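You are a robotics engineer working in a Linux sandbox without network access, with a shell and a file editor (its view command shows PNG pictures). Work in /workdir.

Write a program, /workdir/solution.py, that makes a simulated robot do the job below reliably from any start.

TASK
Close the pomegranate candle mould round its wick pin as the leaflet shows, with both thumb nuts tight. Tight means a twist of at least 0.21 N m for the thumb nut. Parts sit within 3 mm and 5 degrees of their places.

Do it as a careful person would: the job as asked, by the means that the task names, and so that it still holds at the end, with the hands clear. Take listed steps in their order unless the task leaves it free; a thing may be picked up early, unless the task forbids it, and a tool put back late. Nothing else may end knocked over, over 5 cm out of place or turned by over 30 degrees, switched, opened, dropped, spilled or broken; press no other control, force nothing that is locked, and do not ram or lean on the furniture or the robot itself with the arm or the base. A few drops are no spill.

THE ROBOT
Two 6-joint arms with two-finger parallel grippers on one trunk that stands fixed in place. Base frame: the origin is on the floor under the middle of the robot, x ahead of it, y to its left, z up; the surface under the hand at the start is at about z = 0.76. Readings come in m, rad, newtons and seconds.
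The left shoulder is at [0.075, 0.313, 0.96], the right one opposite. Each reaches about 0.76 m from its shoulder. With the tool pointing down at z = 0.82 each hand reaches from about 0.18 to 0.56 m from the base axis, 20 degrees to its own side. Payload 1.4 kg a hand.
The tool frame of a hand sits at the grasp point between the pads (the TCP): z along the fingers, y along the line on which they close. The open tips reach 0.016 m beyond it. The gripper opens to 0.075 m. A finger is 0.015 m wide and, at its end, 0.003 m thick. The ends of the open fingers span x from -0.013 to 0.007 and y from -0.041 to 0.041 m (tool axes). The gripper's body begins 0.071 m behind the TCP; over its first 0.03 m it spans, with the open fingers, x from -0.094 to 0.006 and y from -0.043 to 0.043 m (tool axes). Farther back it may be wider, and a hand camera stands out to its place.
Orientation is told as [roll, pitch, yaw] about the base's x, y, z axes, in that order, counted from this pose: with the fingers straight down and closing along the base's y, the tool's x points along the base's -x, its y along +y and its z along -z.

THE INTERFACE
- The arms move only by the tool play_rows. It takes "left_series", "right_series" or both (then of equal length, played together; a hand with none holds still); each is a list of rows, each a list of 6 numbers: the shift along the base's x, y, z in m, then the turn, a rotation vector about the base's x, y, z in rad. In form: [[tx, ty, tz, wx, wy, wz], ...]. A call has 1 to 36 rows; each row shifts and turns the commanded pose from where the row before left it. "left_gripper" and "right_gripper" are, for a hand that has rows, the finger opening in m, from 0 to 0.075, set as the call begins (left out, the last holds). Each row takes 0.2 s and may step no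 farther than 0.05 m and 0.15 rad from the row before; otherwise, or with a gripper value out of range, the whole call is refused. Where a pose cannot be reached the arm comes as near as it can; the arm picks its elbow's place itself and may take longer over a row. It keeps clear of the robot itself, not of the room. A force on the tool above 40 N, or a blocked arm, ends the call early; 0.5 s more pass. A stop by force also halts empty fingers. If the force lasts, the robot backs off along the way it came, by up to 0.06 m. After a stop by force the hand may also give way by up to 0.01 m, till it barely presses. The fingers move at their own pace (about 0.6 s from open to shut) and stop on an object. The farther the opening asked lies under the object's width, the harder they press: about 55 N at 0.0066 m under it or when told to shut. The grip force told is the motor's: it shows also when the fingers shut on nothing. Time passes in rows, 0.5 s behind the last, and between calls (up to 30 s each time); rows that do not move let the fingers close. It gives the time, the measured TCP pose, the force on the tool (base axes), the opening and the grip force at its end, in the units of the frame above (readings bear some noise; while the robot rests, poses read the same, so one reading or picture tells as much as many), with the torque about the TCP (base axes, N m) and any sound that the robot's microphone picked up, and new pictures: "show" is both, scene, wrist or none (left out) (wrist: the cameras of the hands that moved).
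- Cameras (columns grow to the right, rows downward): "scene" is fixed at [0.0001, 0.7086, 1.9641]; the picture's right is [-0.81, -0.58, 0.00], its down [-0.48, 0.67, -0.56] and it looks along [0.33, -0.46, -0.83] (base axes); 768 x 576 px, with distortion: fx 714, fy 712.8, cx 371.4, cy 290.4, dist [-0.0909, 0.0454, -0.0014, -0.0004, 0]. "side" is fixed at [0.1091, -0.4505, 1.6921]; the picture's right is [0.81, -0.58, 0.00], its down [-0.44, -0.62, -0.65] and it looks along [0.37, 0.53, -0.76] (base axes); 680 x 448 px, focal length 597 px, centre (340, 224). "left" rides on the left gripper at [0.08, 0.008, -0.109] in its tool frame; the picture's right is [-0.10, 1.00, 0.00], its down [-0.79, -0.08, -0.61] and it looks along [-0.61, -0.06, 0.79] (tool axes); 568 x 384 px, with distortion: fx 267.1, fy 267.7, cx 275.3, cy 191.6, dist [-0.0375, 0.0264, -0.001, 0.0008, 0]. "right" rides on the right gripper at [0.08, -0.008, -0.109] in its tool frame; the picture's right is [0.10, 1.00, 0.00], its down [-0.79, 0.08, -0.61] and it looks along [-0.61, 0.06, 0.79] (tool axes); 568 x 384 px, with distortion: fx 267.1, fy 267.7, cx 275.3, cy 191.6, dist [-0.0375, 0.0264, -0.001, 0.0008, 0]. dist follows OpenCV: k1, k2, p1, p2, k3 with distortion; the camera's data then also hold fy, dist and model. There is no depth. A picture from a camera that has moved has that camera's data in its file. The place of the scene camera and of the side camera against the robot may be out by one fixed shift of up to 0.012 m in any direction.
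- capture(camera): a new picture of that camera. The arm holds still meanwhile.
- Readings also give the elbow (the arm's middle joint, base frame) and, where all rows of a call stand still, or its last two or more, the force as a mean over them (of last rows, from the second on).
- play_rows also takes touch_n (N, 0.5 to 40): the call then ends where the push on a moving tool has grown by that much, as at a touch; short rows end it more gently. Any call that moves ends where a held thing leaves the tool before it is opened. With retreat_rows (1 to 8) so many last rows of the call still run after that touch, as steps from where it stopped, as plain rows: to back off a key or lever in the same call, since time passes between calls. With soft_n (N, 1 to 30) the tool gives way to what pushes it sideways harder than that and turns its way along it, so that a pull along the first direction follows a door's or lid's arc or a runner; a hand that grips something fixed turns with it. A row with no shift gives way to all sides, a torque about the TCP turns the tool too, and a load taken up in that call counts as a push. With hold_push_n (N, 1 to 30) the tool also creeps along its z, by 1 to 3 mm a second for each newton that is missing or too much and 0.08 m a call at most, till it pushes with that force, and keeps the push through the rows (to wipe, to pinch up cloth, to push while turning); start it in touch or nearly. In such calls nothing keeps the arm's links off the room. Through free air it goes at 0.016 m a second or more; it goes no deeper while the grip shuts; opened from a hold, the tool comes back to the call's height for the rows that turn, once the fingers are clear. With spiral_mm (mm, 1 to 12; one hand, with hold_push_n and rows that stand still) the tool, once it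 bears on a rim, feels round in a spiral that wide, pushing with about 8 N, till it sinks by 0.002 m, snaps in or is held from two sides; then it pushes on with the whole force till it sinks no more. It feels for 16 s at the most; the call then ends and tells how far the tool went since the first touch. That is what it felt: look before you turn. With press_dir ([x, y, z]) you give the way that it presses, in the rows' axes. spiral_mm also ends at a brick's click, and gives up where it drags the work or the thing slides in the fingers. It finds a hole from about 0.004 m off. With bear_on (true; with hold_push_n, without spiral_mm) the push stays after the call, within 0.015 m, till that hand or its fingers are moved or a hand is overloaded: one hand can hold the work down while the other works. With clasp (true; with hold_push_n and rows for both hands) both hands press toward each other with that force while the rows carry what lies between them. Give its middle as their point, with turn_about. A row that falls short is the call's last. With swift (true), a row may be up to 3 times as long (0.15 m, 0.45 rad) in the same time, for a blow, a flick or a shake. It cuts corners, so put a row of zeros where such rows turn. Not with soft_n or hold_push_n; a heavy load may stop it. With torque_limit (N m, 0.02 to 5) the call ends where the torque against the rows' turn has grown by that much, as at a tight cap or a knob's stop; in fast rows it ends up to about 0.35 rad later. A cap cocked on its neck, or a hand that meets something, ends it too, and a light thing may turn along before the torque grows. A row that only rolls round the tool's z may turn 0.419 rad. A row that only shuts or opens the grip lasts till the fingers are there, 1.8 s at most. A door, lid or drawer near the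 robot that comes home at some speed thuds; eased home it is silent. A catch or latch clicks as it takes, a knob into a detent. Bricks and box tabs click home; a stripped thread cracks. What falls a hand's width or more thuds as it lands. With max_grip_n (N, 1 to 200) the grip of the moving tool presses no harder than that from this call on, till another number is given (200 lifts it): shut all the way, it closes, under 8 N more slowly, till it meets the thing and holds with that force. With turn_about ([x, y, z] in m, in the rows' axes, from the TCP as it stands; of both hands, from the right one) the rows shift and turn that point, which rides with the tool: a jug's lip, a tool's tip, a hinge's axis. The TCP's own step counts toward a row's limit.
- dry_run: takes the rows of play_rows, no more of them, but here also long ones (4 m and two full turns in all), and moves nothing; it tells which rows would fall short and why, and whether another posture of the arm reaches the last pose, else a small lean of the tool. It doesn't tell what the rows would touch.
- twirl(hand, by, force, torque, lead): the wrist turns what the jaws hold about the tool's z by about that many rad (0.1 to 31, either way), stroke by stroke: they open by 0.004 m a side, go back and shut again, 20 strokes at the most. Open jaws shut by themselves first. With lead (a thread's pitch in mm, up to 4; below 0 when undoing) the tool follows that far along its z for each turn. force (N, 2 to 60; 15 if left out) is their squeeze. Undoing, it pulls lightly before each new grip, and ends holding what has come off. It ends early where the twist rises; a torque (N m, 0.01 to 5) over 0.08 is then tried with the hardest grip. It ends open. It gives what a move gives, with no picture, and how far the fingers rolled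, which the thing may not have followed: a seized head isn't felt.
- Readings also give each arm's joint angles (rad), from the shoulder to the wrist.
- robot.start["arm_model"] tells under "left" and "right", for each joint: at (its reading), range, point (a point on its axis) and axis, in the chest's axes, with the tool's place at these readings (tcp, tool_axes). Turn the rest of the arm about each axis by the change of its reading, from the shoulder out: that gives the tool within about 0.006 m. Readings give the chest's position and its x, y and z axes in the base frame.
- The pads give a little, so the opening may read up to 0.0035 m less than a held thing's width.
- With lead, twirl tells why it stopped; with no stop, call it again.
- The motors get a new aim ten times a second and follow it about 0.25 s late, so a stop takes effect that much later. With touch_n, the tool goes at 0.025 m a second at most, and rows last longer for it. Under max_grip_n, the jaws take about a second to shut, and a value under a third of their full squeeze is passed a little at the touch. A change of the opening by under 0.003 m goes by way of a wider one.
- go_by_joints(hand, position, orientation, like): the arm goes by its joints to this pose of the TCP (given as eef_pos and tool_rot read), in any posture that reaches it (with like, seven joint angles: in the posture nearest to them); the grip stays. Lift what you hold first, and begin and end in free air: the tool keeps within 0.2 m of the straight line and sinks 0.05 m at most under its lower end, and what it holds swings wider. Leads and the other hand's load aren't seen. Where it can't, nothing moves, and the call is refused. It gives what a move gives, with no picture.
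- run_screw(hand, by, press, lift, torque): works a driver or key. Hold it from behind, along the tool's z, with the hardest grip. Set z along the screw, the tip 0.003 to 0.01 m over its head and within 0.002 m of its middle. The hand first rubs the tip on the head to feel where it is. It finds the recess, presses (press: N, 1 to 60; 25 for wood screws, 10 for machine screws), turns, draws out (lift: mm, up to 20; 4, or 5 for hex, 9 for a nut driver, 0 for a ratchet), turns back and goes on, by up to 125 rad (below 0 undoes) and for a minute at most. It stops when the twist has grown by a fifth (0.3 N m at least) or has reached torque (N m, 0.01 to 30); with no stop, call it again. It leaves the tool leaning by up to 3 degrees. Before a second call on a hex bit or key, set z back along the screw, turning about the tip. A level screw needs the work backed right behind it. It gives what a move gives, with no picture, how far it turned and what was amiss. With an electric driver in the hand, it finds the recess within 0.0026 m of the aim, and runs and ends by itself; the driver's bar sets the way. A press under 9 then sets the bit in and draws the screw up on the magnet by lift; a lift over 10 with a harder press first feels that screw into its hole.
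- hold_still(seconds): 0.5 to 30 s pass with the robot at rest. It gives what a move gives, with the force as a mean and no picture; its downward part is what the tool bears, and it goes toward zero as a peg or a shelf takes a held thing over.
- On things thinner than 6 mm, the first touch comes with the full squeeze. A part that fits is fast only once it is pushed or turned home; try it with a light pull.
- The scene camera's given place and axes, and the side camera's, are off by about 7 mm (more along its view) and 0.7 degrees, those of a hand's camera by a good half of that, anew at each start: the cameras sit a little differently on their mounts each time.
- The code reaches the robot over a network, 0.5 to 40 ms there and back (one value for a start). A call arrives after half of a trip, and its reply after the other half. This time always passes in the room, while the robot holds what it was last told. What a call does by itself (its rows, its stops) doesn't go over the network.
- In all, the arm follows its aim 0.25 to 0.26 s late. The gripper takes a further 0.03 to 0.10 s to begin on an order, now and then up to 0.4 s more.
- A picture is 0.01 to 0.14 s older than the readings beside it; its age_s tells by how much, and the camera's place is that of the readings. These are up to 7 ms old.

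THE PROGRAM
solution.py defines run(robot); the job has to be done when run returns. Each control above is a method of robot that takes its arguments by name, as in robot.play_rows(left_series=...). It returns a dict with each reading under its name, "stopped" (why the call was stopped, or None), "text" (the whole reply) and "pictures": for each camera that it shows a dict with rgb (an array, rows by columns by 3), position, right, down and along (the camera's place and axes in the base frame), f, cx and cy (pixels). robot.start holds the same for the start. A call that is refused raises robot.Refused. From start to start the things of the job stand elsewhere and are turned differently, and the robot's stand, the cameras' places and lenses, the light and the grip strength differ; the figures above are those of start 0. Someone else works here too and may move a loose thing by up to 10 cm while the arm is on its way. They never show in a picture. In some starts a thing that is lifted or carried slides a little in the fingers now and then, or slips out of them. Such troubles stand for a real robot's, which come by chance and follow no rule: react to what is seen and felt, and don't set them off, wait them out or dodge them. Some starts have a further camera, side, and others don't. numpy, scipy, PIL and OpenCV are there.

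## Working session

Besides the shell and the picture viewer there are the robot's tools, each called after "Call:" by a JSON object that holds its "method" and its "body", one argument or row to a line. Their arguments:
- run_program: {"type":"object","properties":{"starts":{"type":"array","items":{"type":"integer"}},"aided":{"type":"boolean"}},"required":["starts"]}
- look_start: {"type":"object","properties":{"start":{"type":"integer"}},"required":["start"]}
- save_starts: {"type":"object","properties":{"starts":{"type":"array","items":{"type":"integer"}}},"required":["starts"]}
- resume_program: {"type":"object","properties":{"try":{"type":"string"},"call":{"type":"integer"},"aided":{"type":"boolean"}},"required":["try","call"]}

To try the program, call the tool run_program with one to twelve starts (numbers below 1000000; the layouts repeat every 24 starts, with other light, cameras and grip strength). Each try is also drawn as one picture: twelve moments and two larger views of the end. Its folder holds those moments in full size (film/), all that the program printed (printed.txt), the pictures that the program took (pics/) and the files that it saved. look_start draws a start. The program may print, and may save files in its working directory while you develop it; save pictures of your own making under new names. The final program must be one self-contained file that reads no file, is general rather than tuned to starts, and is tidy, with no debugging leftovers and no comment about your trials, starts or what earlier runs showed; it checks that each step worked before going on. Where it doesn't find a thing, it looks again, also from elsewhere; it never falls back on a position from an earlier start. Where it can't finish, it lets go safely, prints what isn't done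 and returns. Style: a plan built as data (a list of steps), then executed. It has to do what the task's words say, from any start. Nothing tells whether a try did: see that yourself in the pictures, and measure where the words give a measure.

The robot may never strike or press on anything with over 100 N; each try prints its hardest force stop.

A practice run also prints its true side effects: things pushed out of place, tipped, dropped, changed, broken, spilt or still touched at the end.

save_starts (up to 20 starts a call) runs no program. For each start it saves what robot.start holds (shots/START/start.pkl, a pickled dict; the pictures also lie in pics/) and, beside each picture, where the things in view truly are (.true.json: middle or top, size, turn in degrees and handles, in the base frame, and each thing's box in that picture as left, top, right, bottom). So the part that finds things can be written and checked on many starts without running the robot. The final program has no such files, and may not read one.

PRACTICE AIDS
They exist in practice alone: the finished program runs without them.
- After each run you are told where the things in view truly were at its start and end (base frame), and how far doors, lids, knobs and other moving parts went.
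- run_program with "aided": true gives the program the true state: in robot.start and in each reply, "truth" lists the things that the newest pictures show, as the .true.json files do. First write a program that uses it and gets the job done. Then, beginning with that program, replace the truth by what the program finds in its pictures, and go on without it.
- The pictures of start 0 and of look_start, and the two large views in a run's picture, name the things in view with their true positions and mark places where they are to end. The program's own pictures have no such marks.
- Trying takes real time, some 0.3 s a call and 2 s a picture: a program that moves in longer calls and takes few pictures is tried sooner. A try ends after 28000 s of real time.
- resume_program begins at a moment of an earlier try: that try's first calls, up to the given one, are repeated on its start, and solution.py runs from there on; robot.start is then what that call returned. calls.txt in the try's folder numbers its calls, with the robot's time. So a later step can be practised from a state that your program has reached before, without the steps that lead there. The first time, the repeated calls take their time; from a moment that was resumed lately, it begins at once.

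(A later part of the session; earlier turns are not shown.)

```bash
cd /workdir && cat dev.py data.py cal4.py cal5.py fing2.py mont.py tab.py; python3 tab.py; nproc; free -g
```

```text
from lib import *
from data import views
from mont import mont
import pickle,time
np.set_printoptions(precision=2,suppress=True,linewidth=200)
def readT(r,h): return pose(Rotation.from_euler('xyz',r[h+'_tool_rot']).as_matrix()@np.diag([-1.,1,-1]),r[h+'_eef_pos'])
def overlay(v,items,s=2,crop=None,hidden=True):
    im=cv2.resize(v.rgb,None,fx=s,fy=s,interpolation=cv2.INTER_CUBIC); U=[]
    if hidden:
        c,_=cv2.findContours(cv2.resize(v.hidden,None,fx=s,fy=s,interpolation=0),cv2.RETR_LIST,cv2.CHAIN_APPROX_SIMPLE); cv2.drawContours(im,c,-1,(0,90,255),1)
    for sh,T in items:
        P,u,n=v.lay(sh,T); U.append(u)
        for q in u[v.free(u)]: cv2.circle(im,tuple(((q+.5)*s).astype(int)),1,(0,255,0),-1)
        for q in v.project(apply(T,sh.drops)): cv2.circle(im,tuple(((q+.5)*s).astype(int)),2,(0,255,255),-1)
    if crop:
        c=(np.vstack(U).min(0)+np.vstack(U).max(0))/2*s; im=cv2.getRectSubPix(im,(crop,crop) if np.isscalar(crop) else crop,tuple(np.clip(c,0,v.size*s).round()))
    return im[::-1,::-1]
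import pickle,numpy as np
def views(run):
    d=pickle.load(open('runs/'+run+'/log.pkl','rb')); V=[]
    for l in d['log']:
        if l['r'].get('pictures'):
            p=l['r']['pictures'][l['h']]; p['h']=l['h']; p['tag']=l['tag']; p['r']=l['r']; V.append(p)
    return d['start'],V
from dev import *
import sys
from kin import Kin
def robust_fit(v,sh,guess,spread=5,n=14,hidden=None,seed=0):
    rng=np.random.default_rng(seed); best=None
    for roll in (-3,0,3):
      for ax in (-4,-2,0,2,4):
        for ay in (-4,-2,0,2,4):
          T=turn(ax*DEG,ay*DEG,roll*DEG)@guess
          P,u,nn=v.lay(sh,T); m=v.free(u)
          if m.sum()<20: continue
          t,c=v.edges_near(u[m][::3],nn[m][::3],6); sc=(c*np.exp(-t*t/18)).max(1).mean()
          best=(best or [])+[(sc,T)]
    if not best: return None
    best.sort(key=lambda a:-a[0])
    fs=[v.fit(sh,T,stiffness(10,3),10) for sc,T in best[:6]]
    f=max(fs,key=lambda f:f.match)
    return v.fit(sh,f.pose,stiffness(30,10),2)
if __name__=='__main__':
  out={}
  for run in ['005_start3']+[f'006_start{s}' for s in(5,11,13,16)]:
    st,V=views(run); tt={t['name']:t for t in st['truth']}; rows=[]; ims=[]
    for p in V:
        nm={'mould clamp plate':PLATE,'lower mould half':LOWER,'upper mould half':UPPER}.get(p['tag'])
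        if nm is None: continue
        t=tt[p['tag']]; h=p['h']; v=View(p); Tr=readT(p['r'],h); X=inv(v.camera)@Tr
        f=v.fit(finger_shape(.075),X,stiffness(5,.05),12); v.hidden=v.outline([apply(f.pose,H) for H in hand_hulls(.075)])
        O=shift(*t['centre'][:2],t['centre'][2]-t['size'][2]/2)@turn(z=t['yaw']*DEG)
        g=robust_fit(v,nm,inv(v.camera)@O)
        if g is None: continue
        rows.append(dict(h=h,name=p['tag'],tilt=t['tilt'],O=O,fit=g.pose,info=g.info,match=g.match,seen=g.seen,X=X,Xf=f.pose,T=Tr,q=np.array(p['r'][h+'_joint angles'])[[0,1,3,4,5,6]]))
        if nm is PLATE: ims.append(overlay(v,[(nm,g.pose)],2,400))
    print(run,np.round([r['match'] for r in rows],2))
    out[run]=(dict((k,st[k]) for k in st if k!='pictures'),rows)
    if run.endswith('13'): mont(ims,4,'v/a.png',1)
  pickle.dump(out,open('fits.pkl','wb'))
from dev import *
from kin import Kin
from scipy.optimize import least_squares
out=pickle.load(open('fits.pkl','rb'))
for run,(st,rows) in out.items():
    L=pickle.load(open('runs/'+run+'/log.pkl','rb'))['log']
    for r in rows:
        Q=[np.array(l['r'][r['h']+'_joint angles'])[[0,1,3,4,5,6]] for l in L]
        i=[k for k,q in enumerate(Q) if np.abs(q-r['q']).max()<1e-9][0]; r['dir']=np.clip((r['q']-Q[i-1])/.02,-1,1)
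        K=Kin(st,r['h']); F,J=K.fk(r['q'],True); com=F[:3,:3]@[-.03,0,-.11]
        r['tau']=np.array([(J[:3,j]+np.cross(J[3:,j],com))[2] for j in range(6)]); r['F']=F; r['K']=K
def model(r,x,g,mode):
    dq=np.r_[x[:5],0]
    if 'sag' in mode: dq-=g[:6]*r['tau']/.1
    if 'own' in mode: dq[1:5]-=x[14:18]*r['tau'][1:5]/.1
    if 'dir' in mode: dq-=g[6:12]*r['dir']
    if 'play' in mode: dq-=g[12:18]*np.tanh(r['tau']/.008)
    T=shift(*x[11:14])@r['K'].fk(r['q']+dq)@inv(r['F'])@r['T']
    return nudged(T,x[5:11])
import sys
for mode in sys.argv[1:]:
  print(mode); Hs=np.eye(18)/(1*DEG)**2; bs=np.zeros(18); store=[]
  for g in range(2):
   g=np.linalg.solve(Hs,bs); 
   for run,(st,rows) in out.items():
    rows=[r for r in rows if r['match']>.55]; names=sorted({r['name'] for r in rows}); N=18; O={r['name']:r for r in rows}
    def errs(x,g):
        E=[]
        for r in rows:
            xa=x[:N] if r['h']=='left' else x[N:2*N]; i=names.index(r['name']); Ob=nudged(r['O'],x[2*N+6*i:2*N+6*i+6])
            C=model(r,xa,g,mode)@inv(r['Xf']); E.append(step_between(r['fit'],inv(C)@Ob))
        return np.array(E)
    sa=np.r_[[3*DEG]*5,[3*MM]*3,[.5*DEG]*2,2*DEG,[20*MM]*3,[.3*DEG]*4]
    so=np.concatenate([np.r_[[.5*MM]*3,[.1*DEG if O[n]['tilt']==0 else 10*DEG]*2,.4*DEG] for n in names]); sp=np.r_[sa,sa,so]
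    W=np.r_[[.5*MM]*3,[.2*DEG]*3]
    r=least_squares(lambda x:np.r_[(errs(x,g)/W).ravel(),x/sp],np.zeros(len(sp)),x_scale=sp,max_nfev=4)
    E=errs(r.x,g)
    if len(store)<5:
        G=np.array([np.r_[((errs(r.x,g+1e-5*e)-E)/W).ravel()/1e-5,0*sp] for e in np.eye(18)]).T; G-=r.jac@np.linalg.lstsq(r.jac,G,rcond=None)[0]
        Hs=Hs+G.T@G; bs=bs-G.T@r.fun; store.append(1); continue
    store.append(E)
    if mode==sys.argv[-1]:
      for k,h in enumerate(('left','right')):
        e=E[[q['h']==h for q in rows]]; x=r.x[k*N:k*N+N]
        print(' ',run[4:],h[0],'rms',np.sqrt((e**2).mean(0))/np.r_[[MM]*3,[DEG]*3],'dq',(x[:5]/DEG).round(1),'tool',(x[5:8]/MM).round(1),(x[8:11]/DEG).round(1),'base',(x[11:14]/MM).round(1))
  print('  g',g/DEG,'RMS',np.sqrt((np.vstack(store[5:])**2).mean(0))/np.r_[[MM]*3,[DEG]*3])
from dev import *
import lib
from scipy.optimize import least_squares
G=[]
for s in (5,11,13,16):
    st,V=views(f'006_start{s}')
    for h in('left','right'):
        g=[(View(p),p['r'][h+'_grip_width'],inv(View(p).camera)@readT(p['r'],h)) for p in V if p['h']==h and p['tag'] in('grip','over') and p['r'][h+'_grip_width']>0.02]
        G.append(g)
off=np.zeros((len(G),3))
pr=stiffness(5,0.05)
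for it in range(6):
    obs=[]
    for k,g in enumerate(G):
        fs=[v.fit(finger_shape(w),T@shift(*off[k]),pr,12 if it==0 else 4) for v,w,T in g]
        o=np.array([step_between(T,f.pose)[:3] for f,(v,w,T) in zip(fs,g)]); off[k]=np.median(o,0)
        if it==5: print(k,off[k]*1000,o.std(0)*1000,np.round([f.match for f in fs],2))
        for v,w,T in g:
            P,u,n=v.lay(finger_shape(w),T@shift(*off[k])); t,c=v.edges_near(u,n,3); j=(c*np.exp(-t*t/8)).argmax(1); i=np.arange(len(u))
            obs.append((k,v,w,T,u+n*t[i,j][:,None],n,c[i,j]>.3))
    x0=np.r_[lib.FINGER_OUTER.ravel(),lib.FINGER_INNER.ravel(),off.ravel()*1000].astype(float)
    def f(x):
        lib.FINGER_OUTER=x[:9].reshape(3,3); lib.FINGER_INNER=x[9:15].reshape(2,3); o=x[15:].reshape(-1,3)/1000
        return np.concatenate([(((v.lay(finger_shape(w),T@shift(*o[k]))[1]-u)*n).sum(1))[m] for k,v,w,T,u,n,m in obs]+[(x[:15]-x0[:15])*.1,(x[[0,3,6]]-6.5)*50,(x[[8,14]]-16)*50])
    r=least_squares(f,x0,loss='soft_l1',f_scale=.4,max_nfev=5); f(r.x); off=r.x[15:].reshape(-1,3)/1000
    print(lib.FINGER_OUTER.tolist().__repr__()[:0],lib.FINGER_OUTER.ravel(),lib.FINGER_INNER.ravel(),np.median(abs(r.fun)))
ims=[]
for k,i in((0,0),(3,1),(5,2),(6,3)):
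    v,w,T=G[k][i]; T=T@shift(*off[k]); v.hidden=v.outline([apply(T,H) for H in hand_hulls(w)]); im=overlay(v,[]); v.hidden*=0
    ims.append(np.minimum(overlay(v,[(finger_shape(w),T)]),255)[:520,100:1040]//2+im[:520,100:1040]//2)
mont(ims,2,'v/a.png',.9)
import cv2,numpy as np
def mont(ims,cols,fn,scale=1,labels=None):
    ims=[cv2.resize(np.ascontiguousarray(i),None,fx=scale,fy=scale,interpolation=cv2.INTER_CUBIC if scale>1 else cv2.INTER_AREA) for i in ims]
    H=max(i.shape[0] for i in ims);W=max(i.shape[1] for i in ims)
    rows=(len(ims)+cols-1)//cols; out=np.zeros((rows*H,cols*W,3),np.uint8)
    for k,i in enumerate(ims):
        y,x=k//cols*H,k%cols*W; out[y:y+i.shape[0],x:x+i.shape[1]]=i[...,::-1]
        cv2.putText(out,str(labels[k] if labels else k),(x+3,y+14),0,0.5,(0,255,255),1)
    cv2.imwrite(fn,out)
import json,pickle,glob,numpy as np
for s in range(24):
    d=pickle.load(open(f'shots/{s}/start.pkl','rb'))
    th={}
    for f in glob.glob(f'shots/{s}/pics/*.true.json'):
        for t in json.load(open(f))['things']:
            th[(t['name'],tuple(t['centre']))]=t
    print('---',s,{c:(np.round(p['position'],2).tolist(),p['rgb'].shape[:2],round(p['f'])) for c,p in d['pictures'].items()})
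    for k,t in sorted(th.items()):
        if any(w in k[0] for w in('mould','nut','wick','leaf')): print('   ',k[0],t['centre'],t.get('size'),t.get('yaw'),t.get('tilt'),t.get('foot_top_z'))
--- 0 {'scene': ([0.0, 0.71, 1.96], (576, 768), 714), 'right': ([0.2, -0.44, 1.11], (384, 568), 267), 'left': ([0.16, 0.5, 1.11], (384, 568), 267), 'side': ([0.11, -0.45, 1.69], (448, 680), 597)}
    lower mould board [0.489, 0.371, 0.775] [0.2, 0.26, 0.031] -89.0 0 [0.76, 0.791]
    lower mould half [0.559, 0.291, 0.786] [0.122, 0.058, 0.034] 146.0 0 [0.769, 0.803]
    mould clamp plate [0.455, 0.072, 0.803] [0.16, 0.1, 0.085] -72.0 0 [0.76, 0.845]
    thumb nut [0.561, -0.244, 0.778] [0.028, 0.027, 0.018] -61.0 0 [0.769, 0.787]
    thumb nut [0.635, -0.217, 0.778] [0.028, 0.027, 0.018] -33.0 0 [0.769, 0.787]
    upper mould half [0.475, -0.09, 0.784] [0.122, 0.058, 0.03] 172.0 0 [0.769, 0.799]
    wick pin [0.55, 0.372, 0.816] [0.003, 0.003, 0.085] -90.0 1 [0.773, 0.858]
--- 1 {'scene': ([0.15, -0.56, 1.64], (576, 768), 511), 'right': ([0.18, -0.46, 1.11], (384, 568), 267), 'left': ([0.18, 0.47, 1.11], (384, 568), 267), 'side': ([0.92, -0.57, 1.52], (448, 680), 489)}
    lower mould board [0.483, 0.272, 0.775] [0.2, 0.26, 0.031] -98.0 0 [0.76, 0.791]
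    lower mould half [0.437, 0.326, 0.786] [0.122, 0.058, 0.034] 20.0 0 [0.769, 0.803]
    mould clamp plate [0.447, 0.057, 0.803] [0.16, 0.1, 0.085] 179.0 0 [0.76, 0.845]
    thumb nut [0.617, -0.204, 0.778] [0.028, 0.027, 0.018] 155.0 0 [0.769, 0.787]
    thumb nut [0.649, -0.332, 0.769] [0.028, 0.027, 0.018] -65.0 3 [0.759, 0.779]
    upper mould half [0.435, -0.146, 0.784] [0.122, 0.058, 0.03] 59.0 0 [0.769, 0.799]
    wick pin [0.543, 0.264, 0.816] [0.003, 0.003, 0.085] -98.0 1 [0.773, 0.858]
--- 2 {'scene': ([0.92, -0.35, 1.58], (576, 768), 542), 'right': ([0.22, -0.15, 1.14], (384, 568), 267), 'left': ([0.22, 0.15, 1.11], (384, 568), 267), 'side': ([0.06, 0.65, 1.84], (448, 680), 615)}
    lower mould board [0.472, 0.278, 0.775] [0.2, 0.26, 0.031] -92.0 0 [0.76, 0.791]
    lower mould half [0.381, 0.225, 0.786] [0.122, 0.058, 0.034] 105.0 0 [0.769, 0.803]
    mould clamp plate [0.474, 0.041, 0.803] [0.16, 0.1, 0.085] -82.0 0 [0.76, 0.845]
    thumb nut [0.546, -0.103, 0.769] [0.028, 0.027, 0.018] -114.0 0 [0.76, 0.778]
    thumb nut [0.644, -0.329, 0.778] [0.028, 0.027, 0.018] -91.0 0 [0.769, 0.787]
    upper mould board [0.534, -0.267, 0.764] [0.2, 0.26, 0.009] -91.0 0 [0.76, 0.769]
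    upper mould half [0.422, -0.22, 0.784] [0.122, 0.058, 0.03] -155.0 0 [0.769, 0.799]
    wick pin [0.533, 0.277, 0.816] [0.003, 0.003, 0.085] -92.0 1 [0.773, 0.858]
--- 3 {'scene': ([0.9, 0.61, 1.51], (576, 768), 693), 'right': ([0.2, -0.45, 1.11], (384, 568), 267), 'left': ([0.17, 0.49, 1.11], (384, 568), 267), 'side': ([-0.28, 1.26, 1.82], (448, 680), 615)}
    lower mould board [0.514, 0.306, 0.775] [0.2, 0.26, 0.031] -77.0 0 [0.76, 0.791]
    lower mould half [0.406, 0.265, 0.786] [0.122, 0.058, 0.034] -16.0 0 [0.769, 0.803]
    mould clamp plate [0.455, 0.069, 0.803] [0.16, 0.1, 0.085] -92.0 0 [0.76, 0.845]
    thumb nut [0.507, -0.228, 0.778] [0.028, 0.027, 0.018] -101.0 0 [0.769, 0.787]
    thumb nut [0.574, -0.287, 0.778] [0.028, 0.027, 0.018] 34.0 0 [0.769, 0.787]
    upper mould half [0.482, -0.105, 0.784] [0.122, 0.058, 0.03] -56.0 0 [0.769, 0.799]
    wick pin [0.573, 0.321, 0.816] [0.003, 0.003, 0.085] -77.0 1 [0.773, 0.858]
--- 4 {'scene': ([0.16, 0.55, 1.66], (576, 768), 714), 'right': ([0.18, -0.47, 1.11], (384, 568), 267), 'left': ([0.18, 0.47, 1.11], (384, 568), 267), 'side': ([-0.08, 0.99, 2.22], (448, 680), 615)}
    lower mould board [0.508, 0.276, 0.775] [0.2, 0.26, 0.031] -91.0 0 [0.76, 0.791]
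    lower mould half [0.633, 0.243, 0.786] [0.122, 0.058, 0.034] -86.0 0 [0.769, 0.803]
    mould clamp plate [0.451, 0.046, 0.803] [0.16, 0.1, 0.085] -101.0 0 [0.76, 0.845]
    thumb nut [0.517, -0.13, 0.778] [0.028, 0.027, 0.018] -111.0 0 [0.769, 0.787]
    thumb nut [0.536, -0.359, 0.769] [0.028, 0.027, 0.018] 51.0 0 [0.76, 0.778]
    upper mould half [0.641, -0.263, 0.784] [0.122, 0.058, 0.03] -8.0 0 [0.769, 0.799]
    wick pin [0.569, 0.276, 0.815] [0.003, 0.003, 0.085] -91.0 1 [0.773, 0.858]
--- 5 {'scene': ([0.27, -0.67, 1.57], (576, 768), 630), 'right': ([0.19, -0.46, 1.11], (384, 568), 267), 'left': ([0.22, 0.16, 1.11], (384, 568), 267), 'side': ([0.6, 0.58, 1.6], (448, 680), 456)}
    lower mould board [0.509, 0.243, 0.775] [0.2, 0.26, 0.031] -90.0 0 [0.76, 0.791]
    lower mould half [0.546, 0.326, 0.786] [0.122, 0.058, 0.034] -88.0 0 [0.769, 0.803]
    mould clamp plate [0.43, 0.063, 0.803] [0.16, 0.1, 0.085] -170.0 0 [0.76, 0.845]
    thumb nut [0.55, -0.303, 0.778] [0.028, 0.027, 0.018] -86.0 0 [0.769, 0.787]
    thumb nut [0.65, -0.17, 0.778] [0.028, 0.027, 0.018] -77.0 0 [0.769, 0.787]
    upper mould board [0.527, -0.245, 0.764] [0.2, 0.26, 0.009] -93.0 0 [0.76, 0.769]
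    upper mould half [0.624, -0.333, 0.784] [0.122, 0.058, 0.03] -125.0 0 [0.769, 0.799]
    wick pin [0.57, 0.244, 0.816] [0.003, 0.003, 0.085] -90.0 1 [0.773, 0.858]
--- 6 {'scene': ([0.2, 0.64, 1.61], (576, 768), 552), 'right': ([0.19, -0.45, 1.11], (384, 568), 267), 'left': ([0.17, 0.49, 1.14], (384, 568), 267), 'side': ([0.09, -0.84, 1.85], (448, 680), 615)}
    lower mould board [0.468, 0.271, 0.775] [0.2, 0.26, 0.031] -83.0 0 [0.76, 0.791]
    lower mould half [0.494, 0.176, 0.786] [0.122, 0.058, 0.034] 23.0 0 [0.769, 0.803]
    mould clamp plate [0.442, 0.024, 0.803] [0.16, 0.1, 0.085] -90.0 0 [0.76, 0.845]
    thumb nut [0.635, -0.172, 0.778] [0.028, 0.027, 0.018] -7.0 0 [0.769, 0.787]
    thumb nut [0.694, -0.266, 0.769] [0.028, 0.027, 0.018] -121.0 0 [0.76, 0.778]
    upper mould board [0.525, -0.25, 0.764] [0.2, 0.26, 0.009] -77.0 0 [0.76, 0.769]
    upper mould half [0.469, -0.321, 0.784] [0.122, 0.058, 0.03] 14.0 0 [0.769, 0.799]
    wick pin [0.528, 0.28, 0.816] [0.003, 0.003, 0.085] -83.0 1 [0.773, 0.858]
--- 7 {'scene': ([0.89, -0.7, 1.41], (576, 768), 621), 'right': ([0.16, -0.48, 1.14], (384, 568), 267), 'left': ([0.19, 0.45, 1.11], (384, 568), 267), 'side': ([-0.63, -1.6, 2.01], (448, 680), 615)}
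    lower mould board [0.507, 0.216, 0.775] [0.2, 0.26, 0.031] -91.0 0 [0.76, 0.791]
    lower mould half [0.609, 0.299, 0.786] [0.122, 0.058, 0.034] -130.0 0 [0.769, 0.803]
    mould clamp plate [0.447, -0.019, 0.803] [0.16, 0.1, 0.085] -98.0 0 [0.76, 0.845]
    thumb nut [0.54, -0.362, 0.778] [0.028, 0.027, 0.018] 62.0 0 [0.769, 0.787]
    thumb nut [0.593, -0.1, 0.769] [0.028, 0.027, 0.018] 159.0 0 [0.76, 0.778]
    upper mould half [0.401, -0.182, 0.783] [0.122, 0.058, 0.03] 152.0 7 [0.76, 0.806]
    wick pin [0.568, 0.216, 0.816] [0.003, 0.003, 0.085] -91.0 1 [0.773, 0.858]
--- 8 {'scene': ([0.07, 0.56, 1.87], (576, 768), 714), 'right': ([0.18, -0.47, 1.11], (384, 568), 267), 'left': ([0.18, 0.09, 1.11], (384, 568), 267), 'side': ([0.27, -0.72, 1.53], (448, 680), 448)}
    lower mould board [0.448, 0.185, 0.775] [0.2, 0.26, 0.031] -85.0 0 [0.76, 0.791]
    lower mould half [0.465, 0.238, 0.786] [0.122, 0.058, 0.034] 0.0 0 [0.769, 0.803]
    mould clamp plate [0.455, -0.052, 0.803] [0.16, 0.1, 0.085] -64.0 0 [0.76, 0.845]
    thumb nut [0.539, -0.202, 0.769] [0.028, 0.027, 0.018] 101.0 0 [0.76, 0.778]
    thumb nut [0.574, -0.137, 0.769] [0.028, 0.027, 0.018] -56.0 0 [0.76, 0.778]
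    upper mould board [0.519, -0.362, 0.764] [0.2, 0.26, 0.009] -86.0 0 [0.76, 0.769]
    upper mould half [0.458, -0.435, 0.784] [0.122, 0.058, 0.03] -138.0 0 [0.769, 0.799]
    wick pin [0.508, 0.191, 0.816] [0.003, 0.003, 0.085] -85.0 1 [0.773, 0.858]
--- 9 {'scene': ([0.93, -0.45, 1.55], (576, 768), 608), 'right': ([0.19, -0.46, 1.11], (384, 568), 267), 'left': ([0.21, 0.17, 1.11], (384, 568), 267), 'side': ([0.09, -0.53, 1.58], (448, 680), 426)}
    lower mould board [0.488, 0.31, 0.775] [0.2, 0.26, 0.031] -93.0 0 [0.76, 0.791]
    lower mould half [0.372, 0.234, 0.786] [0.122, 0.058, 0.034] -113.0 0 [0.769, 0.803]
    mould clamp plate [0.456, 0.043, 0.803] [0.16, 0.1, 0.085] -83.0 0 [0.76, 0.845]
    thumb nut [0.582, -0.149, 0.778] [0.028, 0.027, 0.018] 179.0 0 [0.769, 0.787]
    thumb nut [0.584, -0.315, 0.769] [0.028, 0.027, 0.018] 91.0 0 [0.76, 0.778]
    upper mould half [0.471, -0.131, 0.784] [0.122, 0.058, 0.03] -42.0 0 [0.769, 0.799]
    wick pin [0.549, 0.307, 0.816] [0.003, 0.003, 0.085] -93.0 1 [0.773, 0.858]
--- 10 {'scene': ([0.29, 0.48, 1.59], (576, 768), 527), 'right': ([0.22, -0.15, 1.11], (384, 568), 267), 'left': ([0.18, 0.09, 1.11], (384, 568), 267), 'side': ([0.64, -0.64, 1.49], (448, 680), 465)}
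    lower mould board [0.5, 0.201, 0.775] [0.2, 0.26, 0.031] -86.0 0 [0.76, 0.791]
    lower mould half [0.461, 0.285, 0.786] [0.122, 0.058, 0.034] 2.0 0 [0.769, 0.803]
    mould clamp plate [0.452, -0.012, 0.803] [0.16, 0.1, 0.085] -96.0 0 [0.76, 0.845]
    thumb nut [0.556, -0.078, 0.769] [0.028, 0.027, 0.018] 97.0 0 [0.76, 0.778]
    thumb nut [0.558, -0.348, 0.778] [0.028, 0.027, 0.018] -59.0 0 [0.769, 0.787]
    upper mould board [0.512, -0.268, 0.764] [0.2, 0.26, 0.009] -94.0 0 [0.76, 0.769]
    upper mould half [0.375, -0.268, 0.783] [0.122, 0.058, 0.03] -110.0 11 [0.76, 0.806]
    wick pin [0.561, 0.206, 0.816] [0.003, 0.003, 0.085] -86.0 1 [0.773, 0.858]
--- 11 {'scene': ([0.12, -0.72, 1.39], (576, 768), 618), 'right': ([0.21, -0.18, 1.14], (384, 568), 267), 'left': ([0.19, 0.07, 1.11], (384, 568), 267), 'side': ([-0.18, -1.29, 1.78], (448, 680), 615)}
    lower mould board [0.513, 0.152, 0.775] [0.2, 0.26, 0.031] -99.0 0 [0.76, 0.791]
    lower mould half [0.415, 0.224, 0.786] [0.122, 0.058, 0.034] -38.0 0 [0.769, 0.803]
    mould clamp plate [0.444, -0.097, 0.803] [0.16, 0.1, 0.085] -71.0 0 [0.76, 0.845]
    thumb nut [0.505, -0.428, 0.778] [0.028, 0.027, 0.018] -55.0 0 [0.769, 0.787]
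    thumb nut [0.526, -0.223, 0.772] [0.028, 0.027, 0.018] 58.0 62 [0.752, 0.791]
    upper mould board [0.51, -0.34, 0.764] [0.2, 0.26, 0.009] -90.0 0 [0.76, 0.769]
    upper mould half [0.388, -0.255, 0.783] [0.122, 0.058, 0.03] -12.0 7 [0.76, 0.807]
    wick pin [0.573, 0.143, 0.816] [0.003, 0.003, 0.085] -99.0 1 [0.773, 0.858]
--- 12 {'scene': ([0.11, 0.5, 1.66], (576, 768), 512), 'right': ([0.17, -0.48, 1.11], (384, 568), 267), 'left': ([0.19, 0.46, 1.11], (384, 568), 267), 'side': ([0.09, -0.5, 1.66], (448, 680), 615)}
    lower mould board [0.448, 0.238, 0.775] [0.2, 0.26, 0.031] -90.0 0 [0.76, 0.791]
    lower mould half [0.447, 0.168, 0.786] [0.122, 0.058, 0.034] 164.0 0 [0.769, 0.803]
    mould clamp plate [0.436, -0.027, 0.803] [0.16, 0.1, 0.085] -101.0 0 [0.76, 0.845]
    thumb nut [0.533, -0.175, 0.769] [0.028, 0.027, 0.018] 121.0 0 [0.76, 0.778]
    thumb nut [0.544, -0.311, 0.778] [0.028, 0.027, 0.018] -29.0 0 [0.769, 0.787]
    upper mould board [0.514, -0.339, 0.764] [0.2, 0.26, 0.009] -79.0 0 [0.76, 0.769]
    upper mould half [0.578, -0.398, 0.784] [0.122, 0.058, 0.03] 6.0 0 [0.769, 0.799]
    wick pin [0.509, 0.239, 0.816] [0.003, 0.003, 0.085] -90.0 1 [0.773, 0.858]
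--- 13 {'scene': ([-0.15, 1.22, 1.87], (576, 768), 714), 'right': ([0.2, -0.44, 1.11], (384, 568), 267), 'left': ([0.22, 0.15, 1.11], (384, 568), 267), 'side': ([0.89, -0.42, 1.6], (448, 680), 502)}
    lower mould board [0.51, 0.306, 0.775] [0.2, 0.26, 0.031] -91.0 0 [0.76, 0.791]
    lower mould half [0.372, 0.348, 0.785] [0.122, 0.058, 0.034] 125.0 8 [0.76, 0.81]
    mould clamp plate [0.436, 0.099, 0.803] [0.16, 0.1, 0.085] -87.0 0 [0.76, 0.845]
    thumb nut [0.604, -0.258, 0.769] [0.028, 0.027, 0.018] -42.0 0 [0.76, 0.778]
    thumb nut [0.638, -0.175, 0.778] [0.028, 0.027, 0.018] 65.0 0 [0.769, 0.787]
    upper mould board [0.514, -0.121, 0.764] [0.2, 0.26, 0.009] -85.0 0 [0.76, 0.769]
    upper mould half [0.421, -0.183, 0.784] [0.122, 0.058, 0.03] 90.0 0 [0.769, 0.799]
    wick pin [0.571, 0.306, 0.816] [0.003, 0.003, 0.085] -91.0 1 [0.773, 0.858]
--- 14 {'scene': ([0.7, 0.7, 1.48], (576, 768), 714), 'right': ([0.14, -0.51, 1.11], (384, 568), 267), 'left': ([0.21, 0.42, 1.11], (384, 568), 267), 'side': ([-0.93, 1.16, 2.17], (448, 680), 615)}
    lower mould board [0.474, 0.165, 0.775] [0.2, 0.26, 0.031] -99.0 0 [0.76, 0.791]
    lower mould half [0.384, 0.091, 0.786] [0.122, 0.058, 0.034] -97.0 0 [0.769, 0.803]
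    mould clamp plate [0.459, -0.086, 0.803] [0.16, 0.1, 0.085] -82.0 0 [0.76, 0.845]
    thumb nut [0.564, -0.432, 0.778] [0.028, 0.027, 0.018] 12.0 0 [0.769, 0.787]
    thumb nut [0.643, -0.435, 0.778] [0.028, 0.027, 0.018] -139.0 0 [0.769, 0.787]
    upper mould board [0.509, -0.381, 0.764] [0.2, 0.26, 0.009] -85.0 0 [0.76, 0.769]
    upper mould half [0.417, -0.424, 0.784] [0.122, 0.058, 0.03] -135.0 0 [0.769, 0.799]
    wick pin [0.535, 0.156, 0.816] [0.003, 0.003, 0.085] -99.0 1 [0.773, 0.858]
--- 15 {'scene': ([0.23, 0.55, 1.66], (576, 768), 492), 'right': ([0.22, -0.14, 1.11], (384, 568), 267), 'left': ([0.2, 0.44, 1.11], (384, 568), 267), 'side': ([0.86, 0.42, 1.66], (448, 680), 611)}
    lower mould board [0.53, 0.186, 0.775] [0.2, 0.26, 0.031] -90.0 0 [0.76, 0.791]
    lower mould half [0.4, 0.14, 0.786] [0.122, 0.058, 0.034] -99.0 0 [0.769, 0.803]
    mould clamp plate [0.441, -0.025, 0.803] [0.16, 0.1, 0.085] -85.0 0 [0.76, 0.845]
    thumb nut [0.559, -0.366, 0.778] [0.028, 0.027, 0.018] 104.0 0 [0.769, 0.787]
    thumb nut [0.692, -0.329, 0.769] [0.028, 0.027, 0.018] -34.0 0 [0.76, 0.778]
    upper mould board [0.521, -0.287, 0.764] [0.2, 0.26, 0.009] -82.0 0 [0.76, 0.769]
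    upper mould half [0.475, -0.335, 0.784] [0.122, 0.058, 0.03] 106.0 0 [0.769, 0.799]
    wick pin [0.591, 0.186, 0.816] [0.003, 0.003, 0.085] -90.0 1 [0.773, 0.858]
--- 16 {'scene': ([0.13, -0.43, 1.67], (576, 768), 673), 'right': ([0.2, -0.44, 1.11], (384, 568), 267), 'left': ([0.22, 0.15, 1.11], (384, 568), 267), 'side': ([0.98, -0.93, 1.56], (448, 680), 615)}
    lower mould board [0.497, 0.258, 0.775] [0.2, 0.26, 0.031] -90.0 0 [0.76, 0.791]
    lower mould half [0.44, 0.33, 0.786] [0.122, 0.058, 0.034] 139.0 0 [0.769, 0.803]
    mould clamp plate [0.445, 0.031, 0.803] [0.16, 0.1, 0.085] -108.0 0 [0.76, 0.845]
    thumb nut [0.557, -0.286, 0.778] [0.028, 0.027, 0.018] -76.0 0 [0.769, 0.787]
    thumb nut [0.615, -0.065, 0.769] [0.028, 0.027, 0.018] 23.0 0 [0.76, 0.778]
    upper mould board [0.519, -0.251, 0.764] [0.2, 0.26, 0.009] -92.0 0 [0.76, 0.769]
    upper mould half [0.385, -0.173, 0.783] [0.122, 0.058, 0.03] 158.0 7 [0.76, 0.807]
    wick pin [0.558, 0.258, 0.816] [0.003, 0.003, 0.085] -90.0 1 [0.773, 0.858]
--- 17 {'scene': ([0.66, -0.73, 1.45], (576, 768), 603), 'right': ([0.2, -0.45, 1.11], (384, 568), 267), 'left': ([0.16, 0.49, 1.11], (384, 568), 267), 'side': ([0.06, 0.5, 1.66], (448, 680), 615)}
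    lower mould board [0.467, 0.322, 0.775] [0.2, 0.26, 0.031] -86.0 0 [0.76, 0.791]
    lower mould half [0.459, 0.37, 0.786] [0.122, 0.058, 0.034] 7.0 0 [0.769, 0.803]
    mould clamp plate [0.447, 0.038, 0.803] [0.16, 0.1, 0.085] -117.0 0 [0.76, 0.845]
    thumb nut [0.563, -0.183, 0.778] [0.028, 0.027, 0.018] 18.0 0 [0.769, 0.787]
    thumb nut [0.624, -0.094, 0.778] [0.028, 0.027, 0.018] 23.0 0 [0.769, 0.787]
    upper mould half [0.49, -0.281, 0.784] [0.122, 0.058, 0.03] -152.0 0 [0.769, 0.799]
    wick pin [0.527, 0.327, 0.816] [0.003, 0.003, 0.085] -86.0 1 [0.773, 0.858]
--- 18 {'scene': ([-0.03, -0.57, 1.97], (576, 768), 714), 'right': ([0.2, -0.43, 1.11], (384, 568), 267), 'left': ([0.26, 0.27, 1.11], (384, 568), 267), 'side': ([0.51, -0.7, 1.52], (448, 680), 560)}
    lower mould board [0.469, 0.349, 0.775] [0.2, 0.26, 0.031] -86.0 0 [0.76, 0.791]
    lower mould half [0.376, 0.402, 0.786] [0.122, 0.058, 0.034] -173.0 0 [0.769, 0.803]
    mould clamp plate [0.449, 0.112, 0.803] [0.16, 0.1, 0.085] -69.0 0 [0.76, 0.845]
    thumb nut [0.633, -0.215, 0.778] [0.028, 0.027, 0.018] 129.0 0 [0.769, 0.787]
    thumb nut [0.649, -0.133, 0.778] [0.028, 0.027, 0.018] 19.0 0 [0.769, 0.787]
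    upper mould half [0.406, -0.087, 0.784] [0.122, 0.058, 0.03] -105.0 0 [0.769, 0.799]
    wick pin [0.529, 0.354, 0.816] [0.003, 0.003, 0.085] -86.0 1 [0.773, 0.858]
--- 19 {'scene': ([0.13, -0.52, 1.67], (576, 768), 501), 'right': ([0.18, -0.47, 1.11], (384, 568), 267), 'left': ([0.18, 0.47, 1.13], (384, 568), 267), 'side': ([0.1, 0.5, 1.67], (448, 680), 615)}
    lower mould half [0.417, 0.198, 0.786] [0.122, 0.058, 0.034] 30.0 0 [0.769, 0.803]
    mould clamp plate [0.457, 0.02, 0.803] [0.16, 0.1, 0.085] -84.0 0 [0.76, 0.845]
    thumb nut [0.506, -0.275, 0.778] [0.028, 0.027, 0.018] 102.0 0 [0.769, 0.787]
    thumb nut [0.585, -0.274, 0.778] [0.028, 0.027, 0.018] -161.0 0 [0.769, 0.787]
    upper mould board [0.507, -0.266, 0.764] [0.2, 0.26, 0.009] -91.0 0 [0.76, 0.769]
    upper mould half [0.482, -0.179, 0.784] [0.122, 0.058, 0.03] -112.0 0 [0.769, 0.799]
    wick pin [0.595, 0.258, 0.816] [0.003, 0.003, 0.085] -92.0 1 [0.773, 0.858]
--- 20 {'scene': ([-0.01, 0.39, 1.88], (576, 768), 714), 'right': ([0.17, -0.48, 1.11], (384, 568), 267), 'left': ([0.22, 0.14, 1.11], (384, 568), 267), 'side': ([0.63, -0.72, 1.51], (448, 680), 488)}
    lower mould board [0.508, 0.173, 0.775] [0.2, 0.26, 0.031] -84.0 0 [0.76, 0.791]
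    lower mould half [0.539, 0.086, 0.786] [0.122, 0.058, 0.034] 30.0 0 [0.769, 0.803]
    mould clamp plate [0.428, -0.078, 0.803] [0.16, 0.1, 0.085] -102.0 0 [0.76, 0.845]
    thumb nut [0.607, -0.313, 0.778] [0.028, 0.027, 0.018] 100.0 0 [0.769, 0.787]
    thumb nut [0.627, -0.172, 0.769] [0.028, 0.027, 0.018] 71.0 0 [0.76, 0.778]
    upper mould board [0.515, -0.364, 0.764] [0.2, 0.26, 0.009] -77.0 0 [0.76, 0.769]
    upper mould half [0.417, -0.301, 0.784] [0.122, 0.058, 0.03] 78.0 0 [0.769, 0.799]
    wick pin [0.568, 0.18, 0.815] [0.003, 0.003, 0.085] -84.0 1 [0.773, 0.858]
--- 21 {'scene': ([0.23, -0.68, 1.4], (576, 768), 578), 'right': ([0.18, -0.1, 1.11], (384, 568), 267), 'left': ([0.15, 0.5, 1.11], (384, 568), 267), 'side': ([0.93, 0.7, 1.4], (448, 680), 601)}
    lower mould board [0.529, 0.328, 0.775] [0.2, 0.26, 0.031] -93.0 0 [0.76, 0.791]
    lower mould half [0.435, 0.383, 0.786] [0.122, 0.058, 0.034] -157.0 0 [0.769, 0.803]
    mould clamp plate [0.456, 0.106, 0.803] [0.16, 0.1, 0.085] -90.0 0 [0.76, 0.845]
    thumb nut [0.533, -0.233, 0.778] [0.028, 0.027, 0.018] 50.0 0 [0.769, 0.787]
    thumb nut [0.636, 0.016, 0.769] [0.028, 0.027, 0.018] -166.0 0 [0.76, 0.778]
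    upper mould board [0.521, -0.207, 0.764] [0.2, 0.26, 0.009] -84.0 0 [0.76, 0.769]
    upper mould half [0.431, -0.275, 0.784] [0.122, 0.058, 0.03] 133.0 0 [0.769, 0.799]
    wick pin [0.59, 0.326, 0.816] [0.003, 0.003, 0.085] -93.0 1 [0.773, 0.858]
--- 22 {'scene': ([0.16, 0.63, 1.84], (576, 768), 714), 'right': ([0.22, -0.16, 1.11], (384, 568), 267), 'left': ([0.18, 0.09, 1.11], (384, 568), 267), 'side': ([0.46, -0.78, 1.41], (448, 680), 467)}
    lower mould board [0.432, 0.155, 0.775] [0.2, 0.26, 0.031] -85.0 0 [0.76, 0.791]
    lower mould half [0.442, 0.226, 0.786] [0.122, 0.058, 0.034] -161.0 0 [0.769, 0.803]
    mould clamp plate [0.454, -0.119, 0.803] [0.16, 0.1, 0.085] -63.0 0 [0.76, 0.845]
    thumb nut [0.599, -0.346, 0.778] [0.028, 0.027, 0.018] -64.0 0 [0.769, 0.787]
    thumb nut [0.672, -0.212, 0.769] [0.028, 0.027, 0.018] -121.0 0 [0.76, 0.778]
    upper mould board [0.51, -0.34, 0.764] [0.2, 0.26, 0.009] -90.0 0 [0.76, 0.769]
    upper mould half [0.449, -0.4, 0.784] [0.122, 0.058, 0.03] -162.0 0 [0.769, 0.799]
    wick pin [0.493, 0.161, 0.816] [0.003, 0.003, 0.085] -85.0 2 [0.773, 0.858]
--- 23 {'scene': ([0.76, -0.75, 1.87], (576, 768), 714), 'right': ([0.22, -0.4, 1.11], (384, 568), 267), 'left': ([0.23, 0.3, 1.11], (384, 568), 267), 'side': ([0.22, -0.54, 1.61], (448, 680), 615)}
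    lower mould board [0.495, 0.354, 0.775] [0.2, 0.26, 0.031] -94.0 0 [0.76, 0.791]
    lower mould half [0.4, 0.322, 0.786] [0.122, 0.058, 0.034] 68.0 0 [0.769, 0.803]
    mould clamp plate [0.432, 0.135, 0.803] [0.16, 0.1, 0.085] -97.0 0 [0.76, 0.845]
    thumb nut [0.599, 0.042, 0.769] [0.028, 0.027, 0.018] 44.0 0 [0.76, 0.778]
    thumb nut [0.63, -0.104, 0.778] [0.028, 0.027, 0.018] -18.0 0 [0.769, 0.787]
    upper mould board [0.515, -0.142, 0.764] [0.2, 0.26, 0.009] -87.0 0 [0.76, 0.769]
    upper mould half [0.488, -0.239, 0.784] [0.122, 0.058, 0.03] 11.0 0 [0.769, 0.799]
    wick pin [0.556, 0.351, 0.816] [0.003, 0.003, 0.085] -94.0 1 [0.773, 0.858]
2
               total        used        free      shared  buff/cache   available
Mem:               3           0           3           0           0           3
Swap:              0           0           0
```

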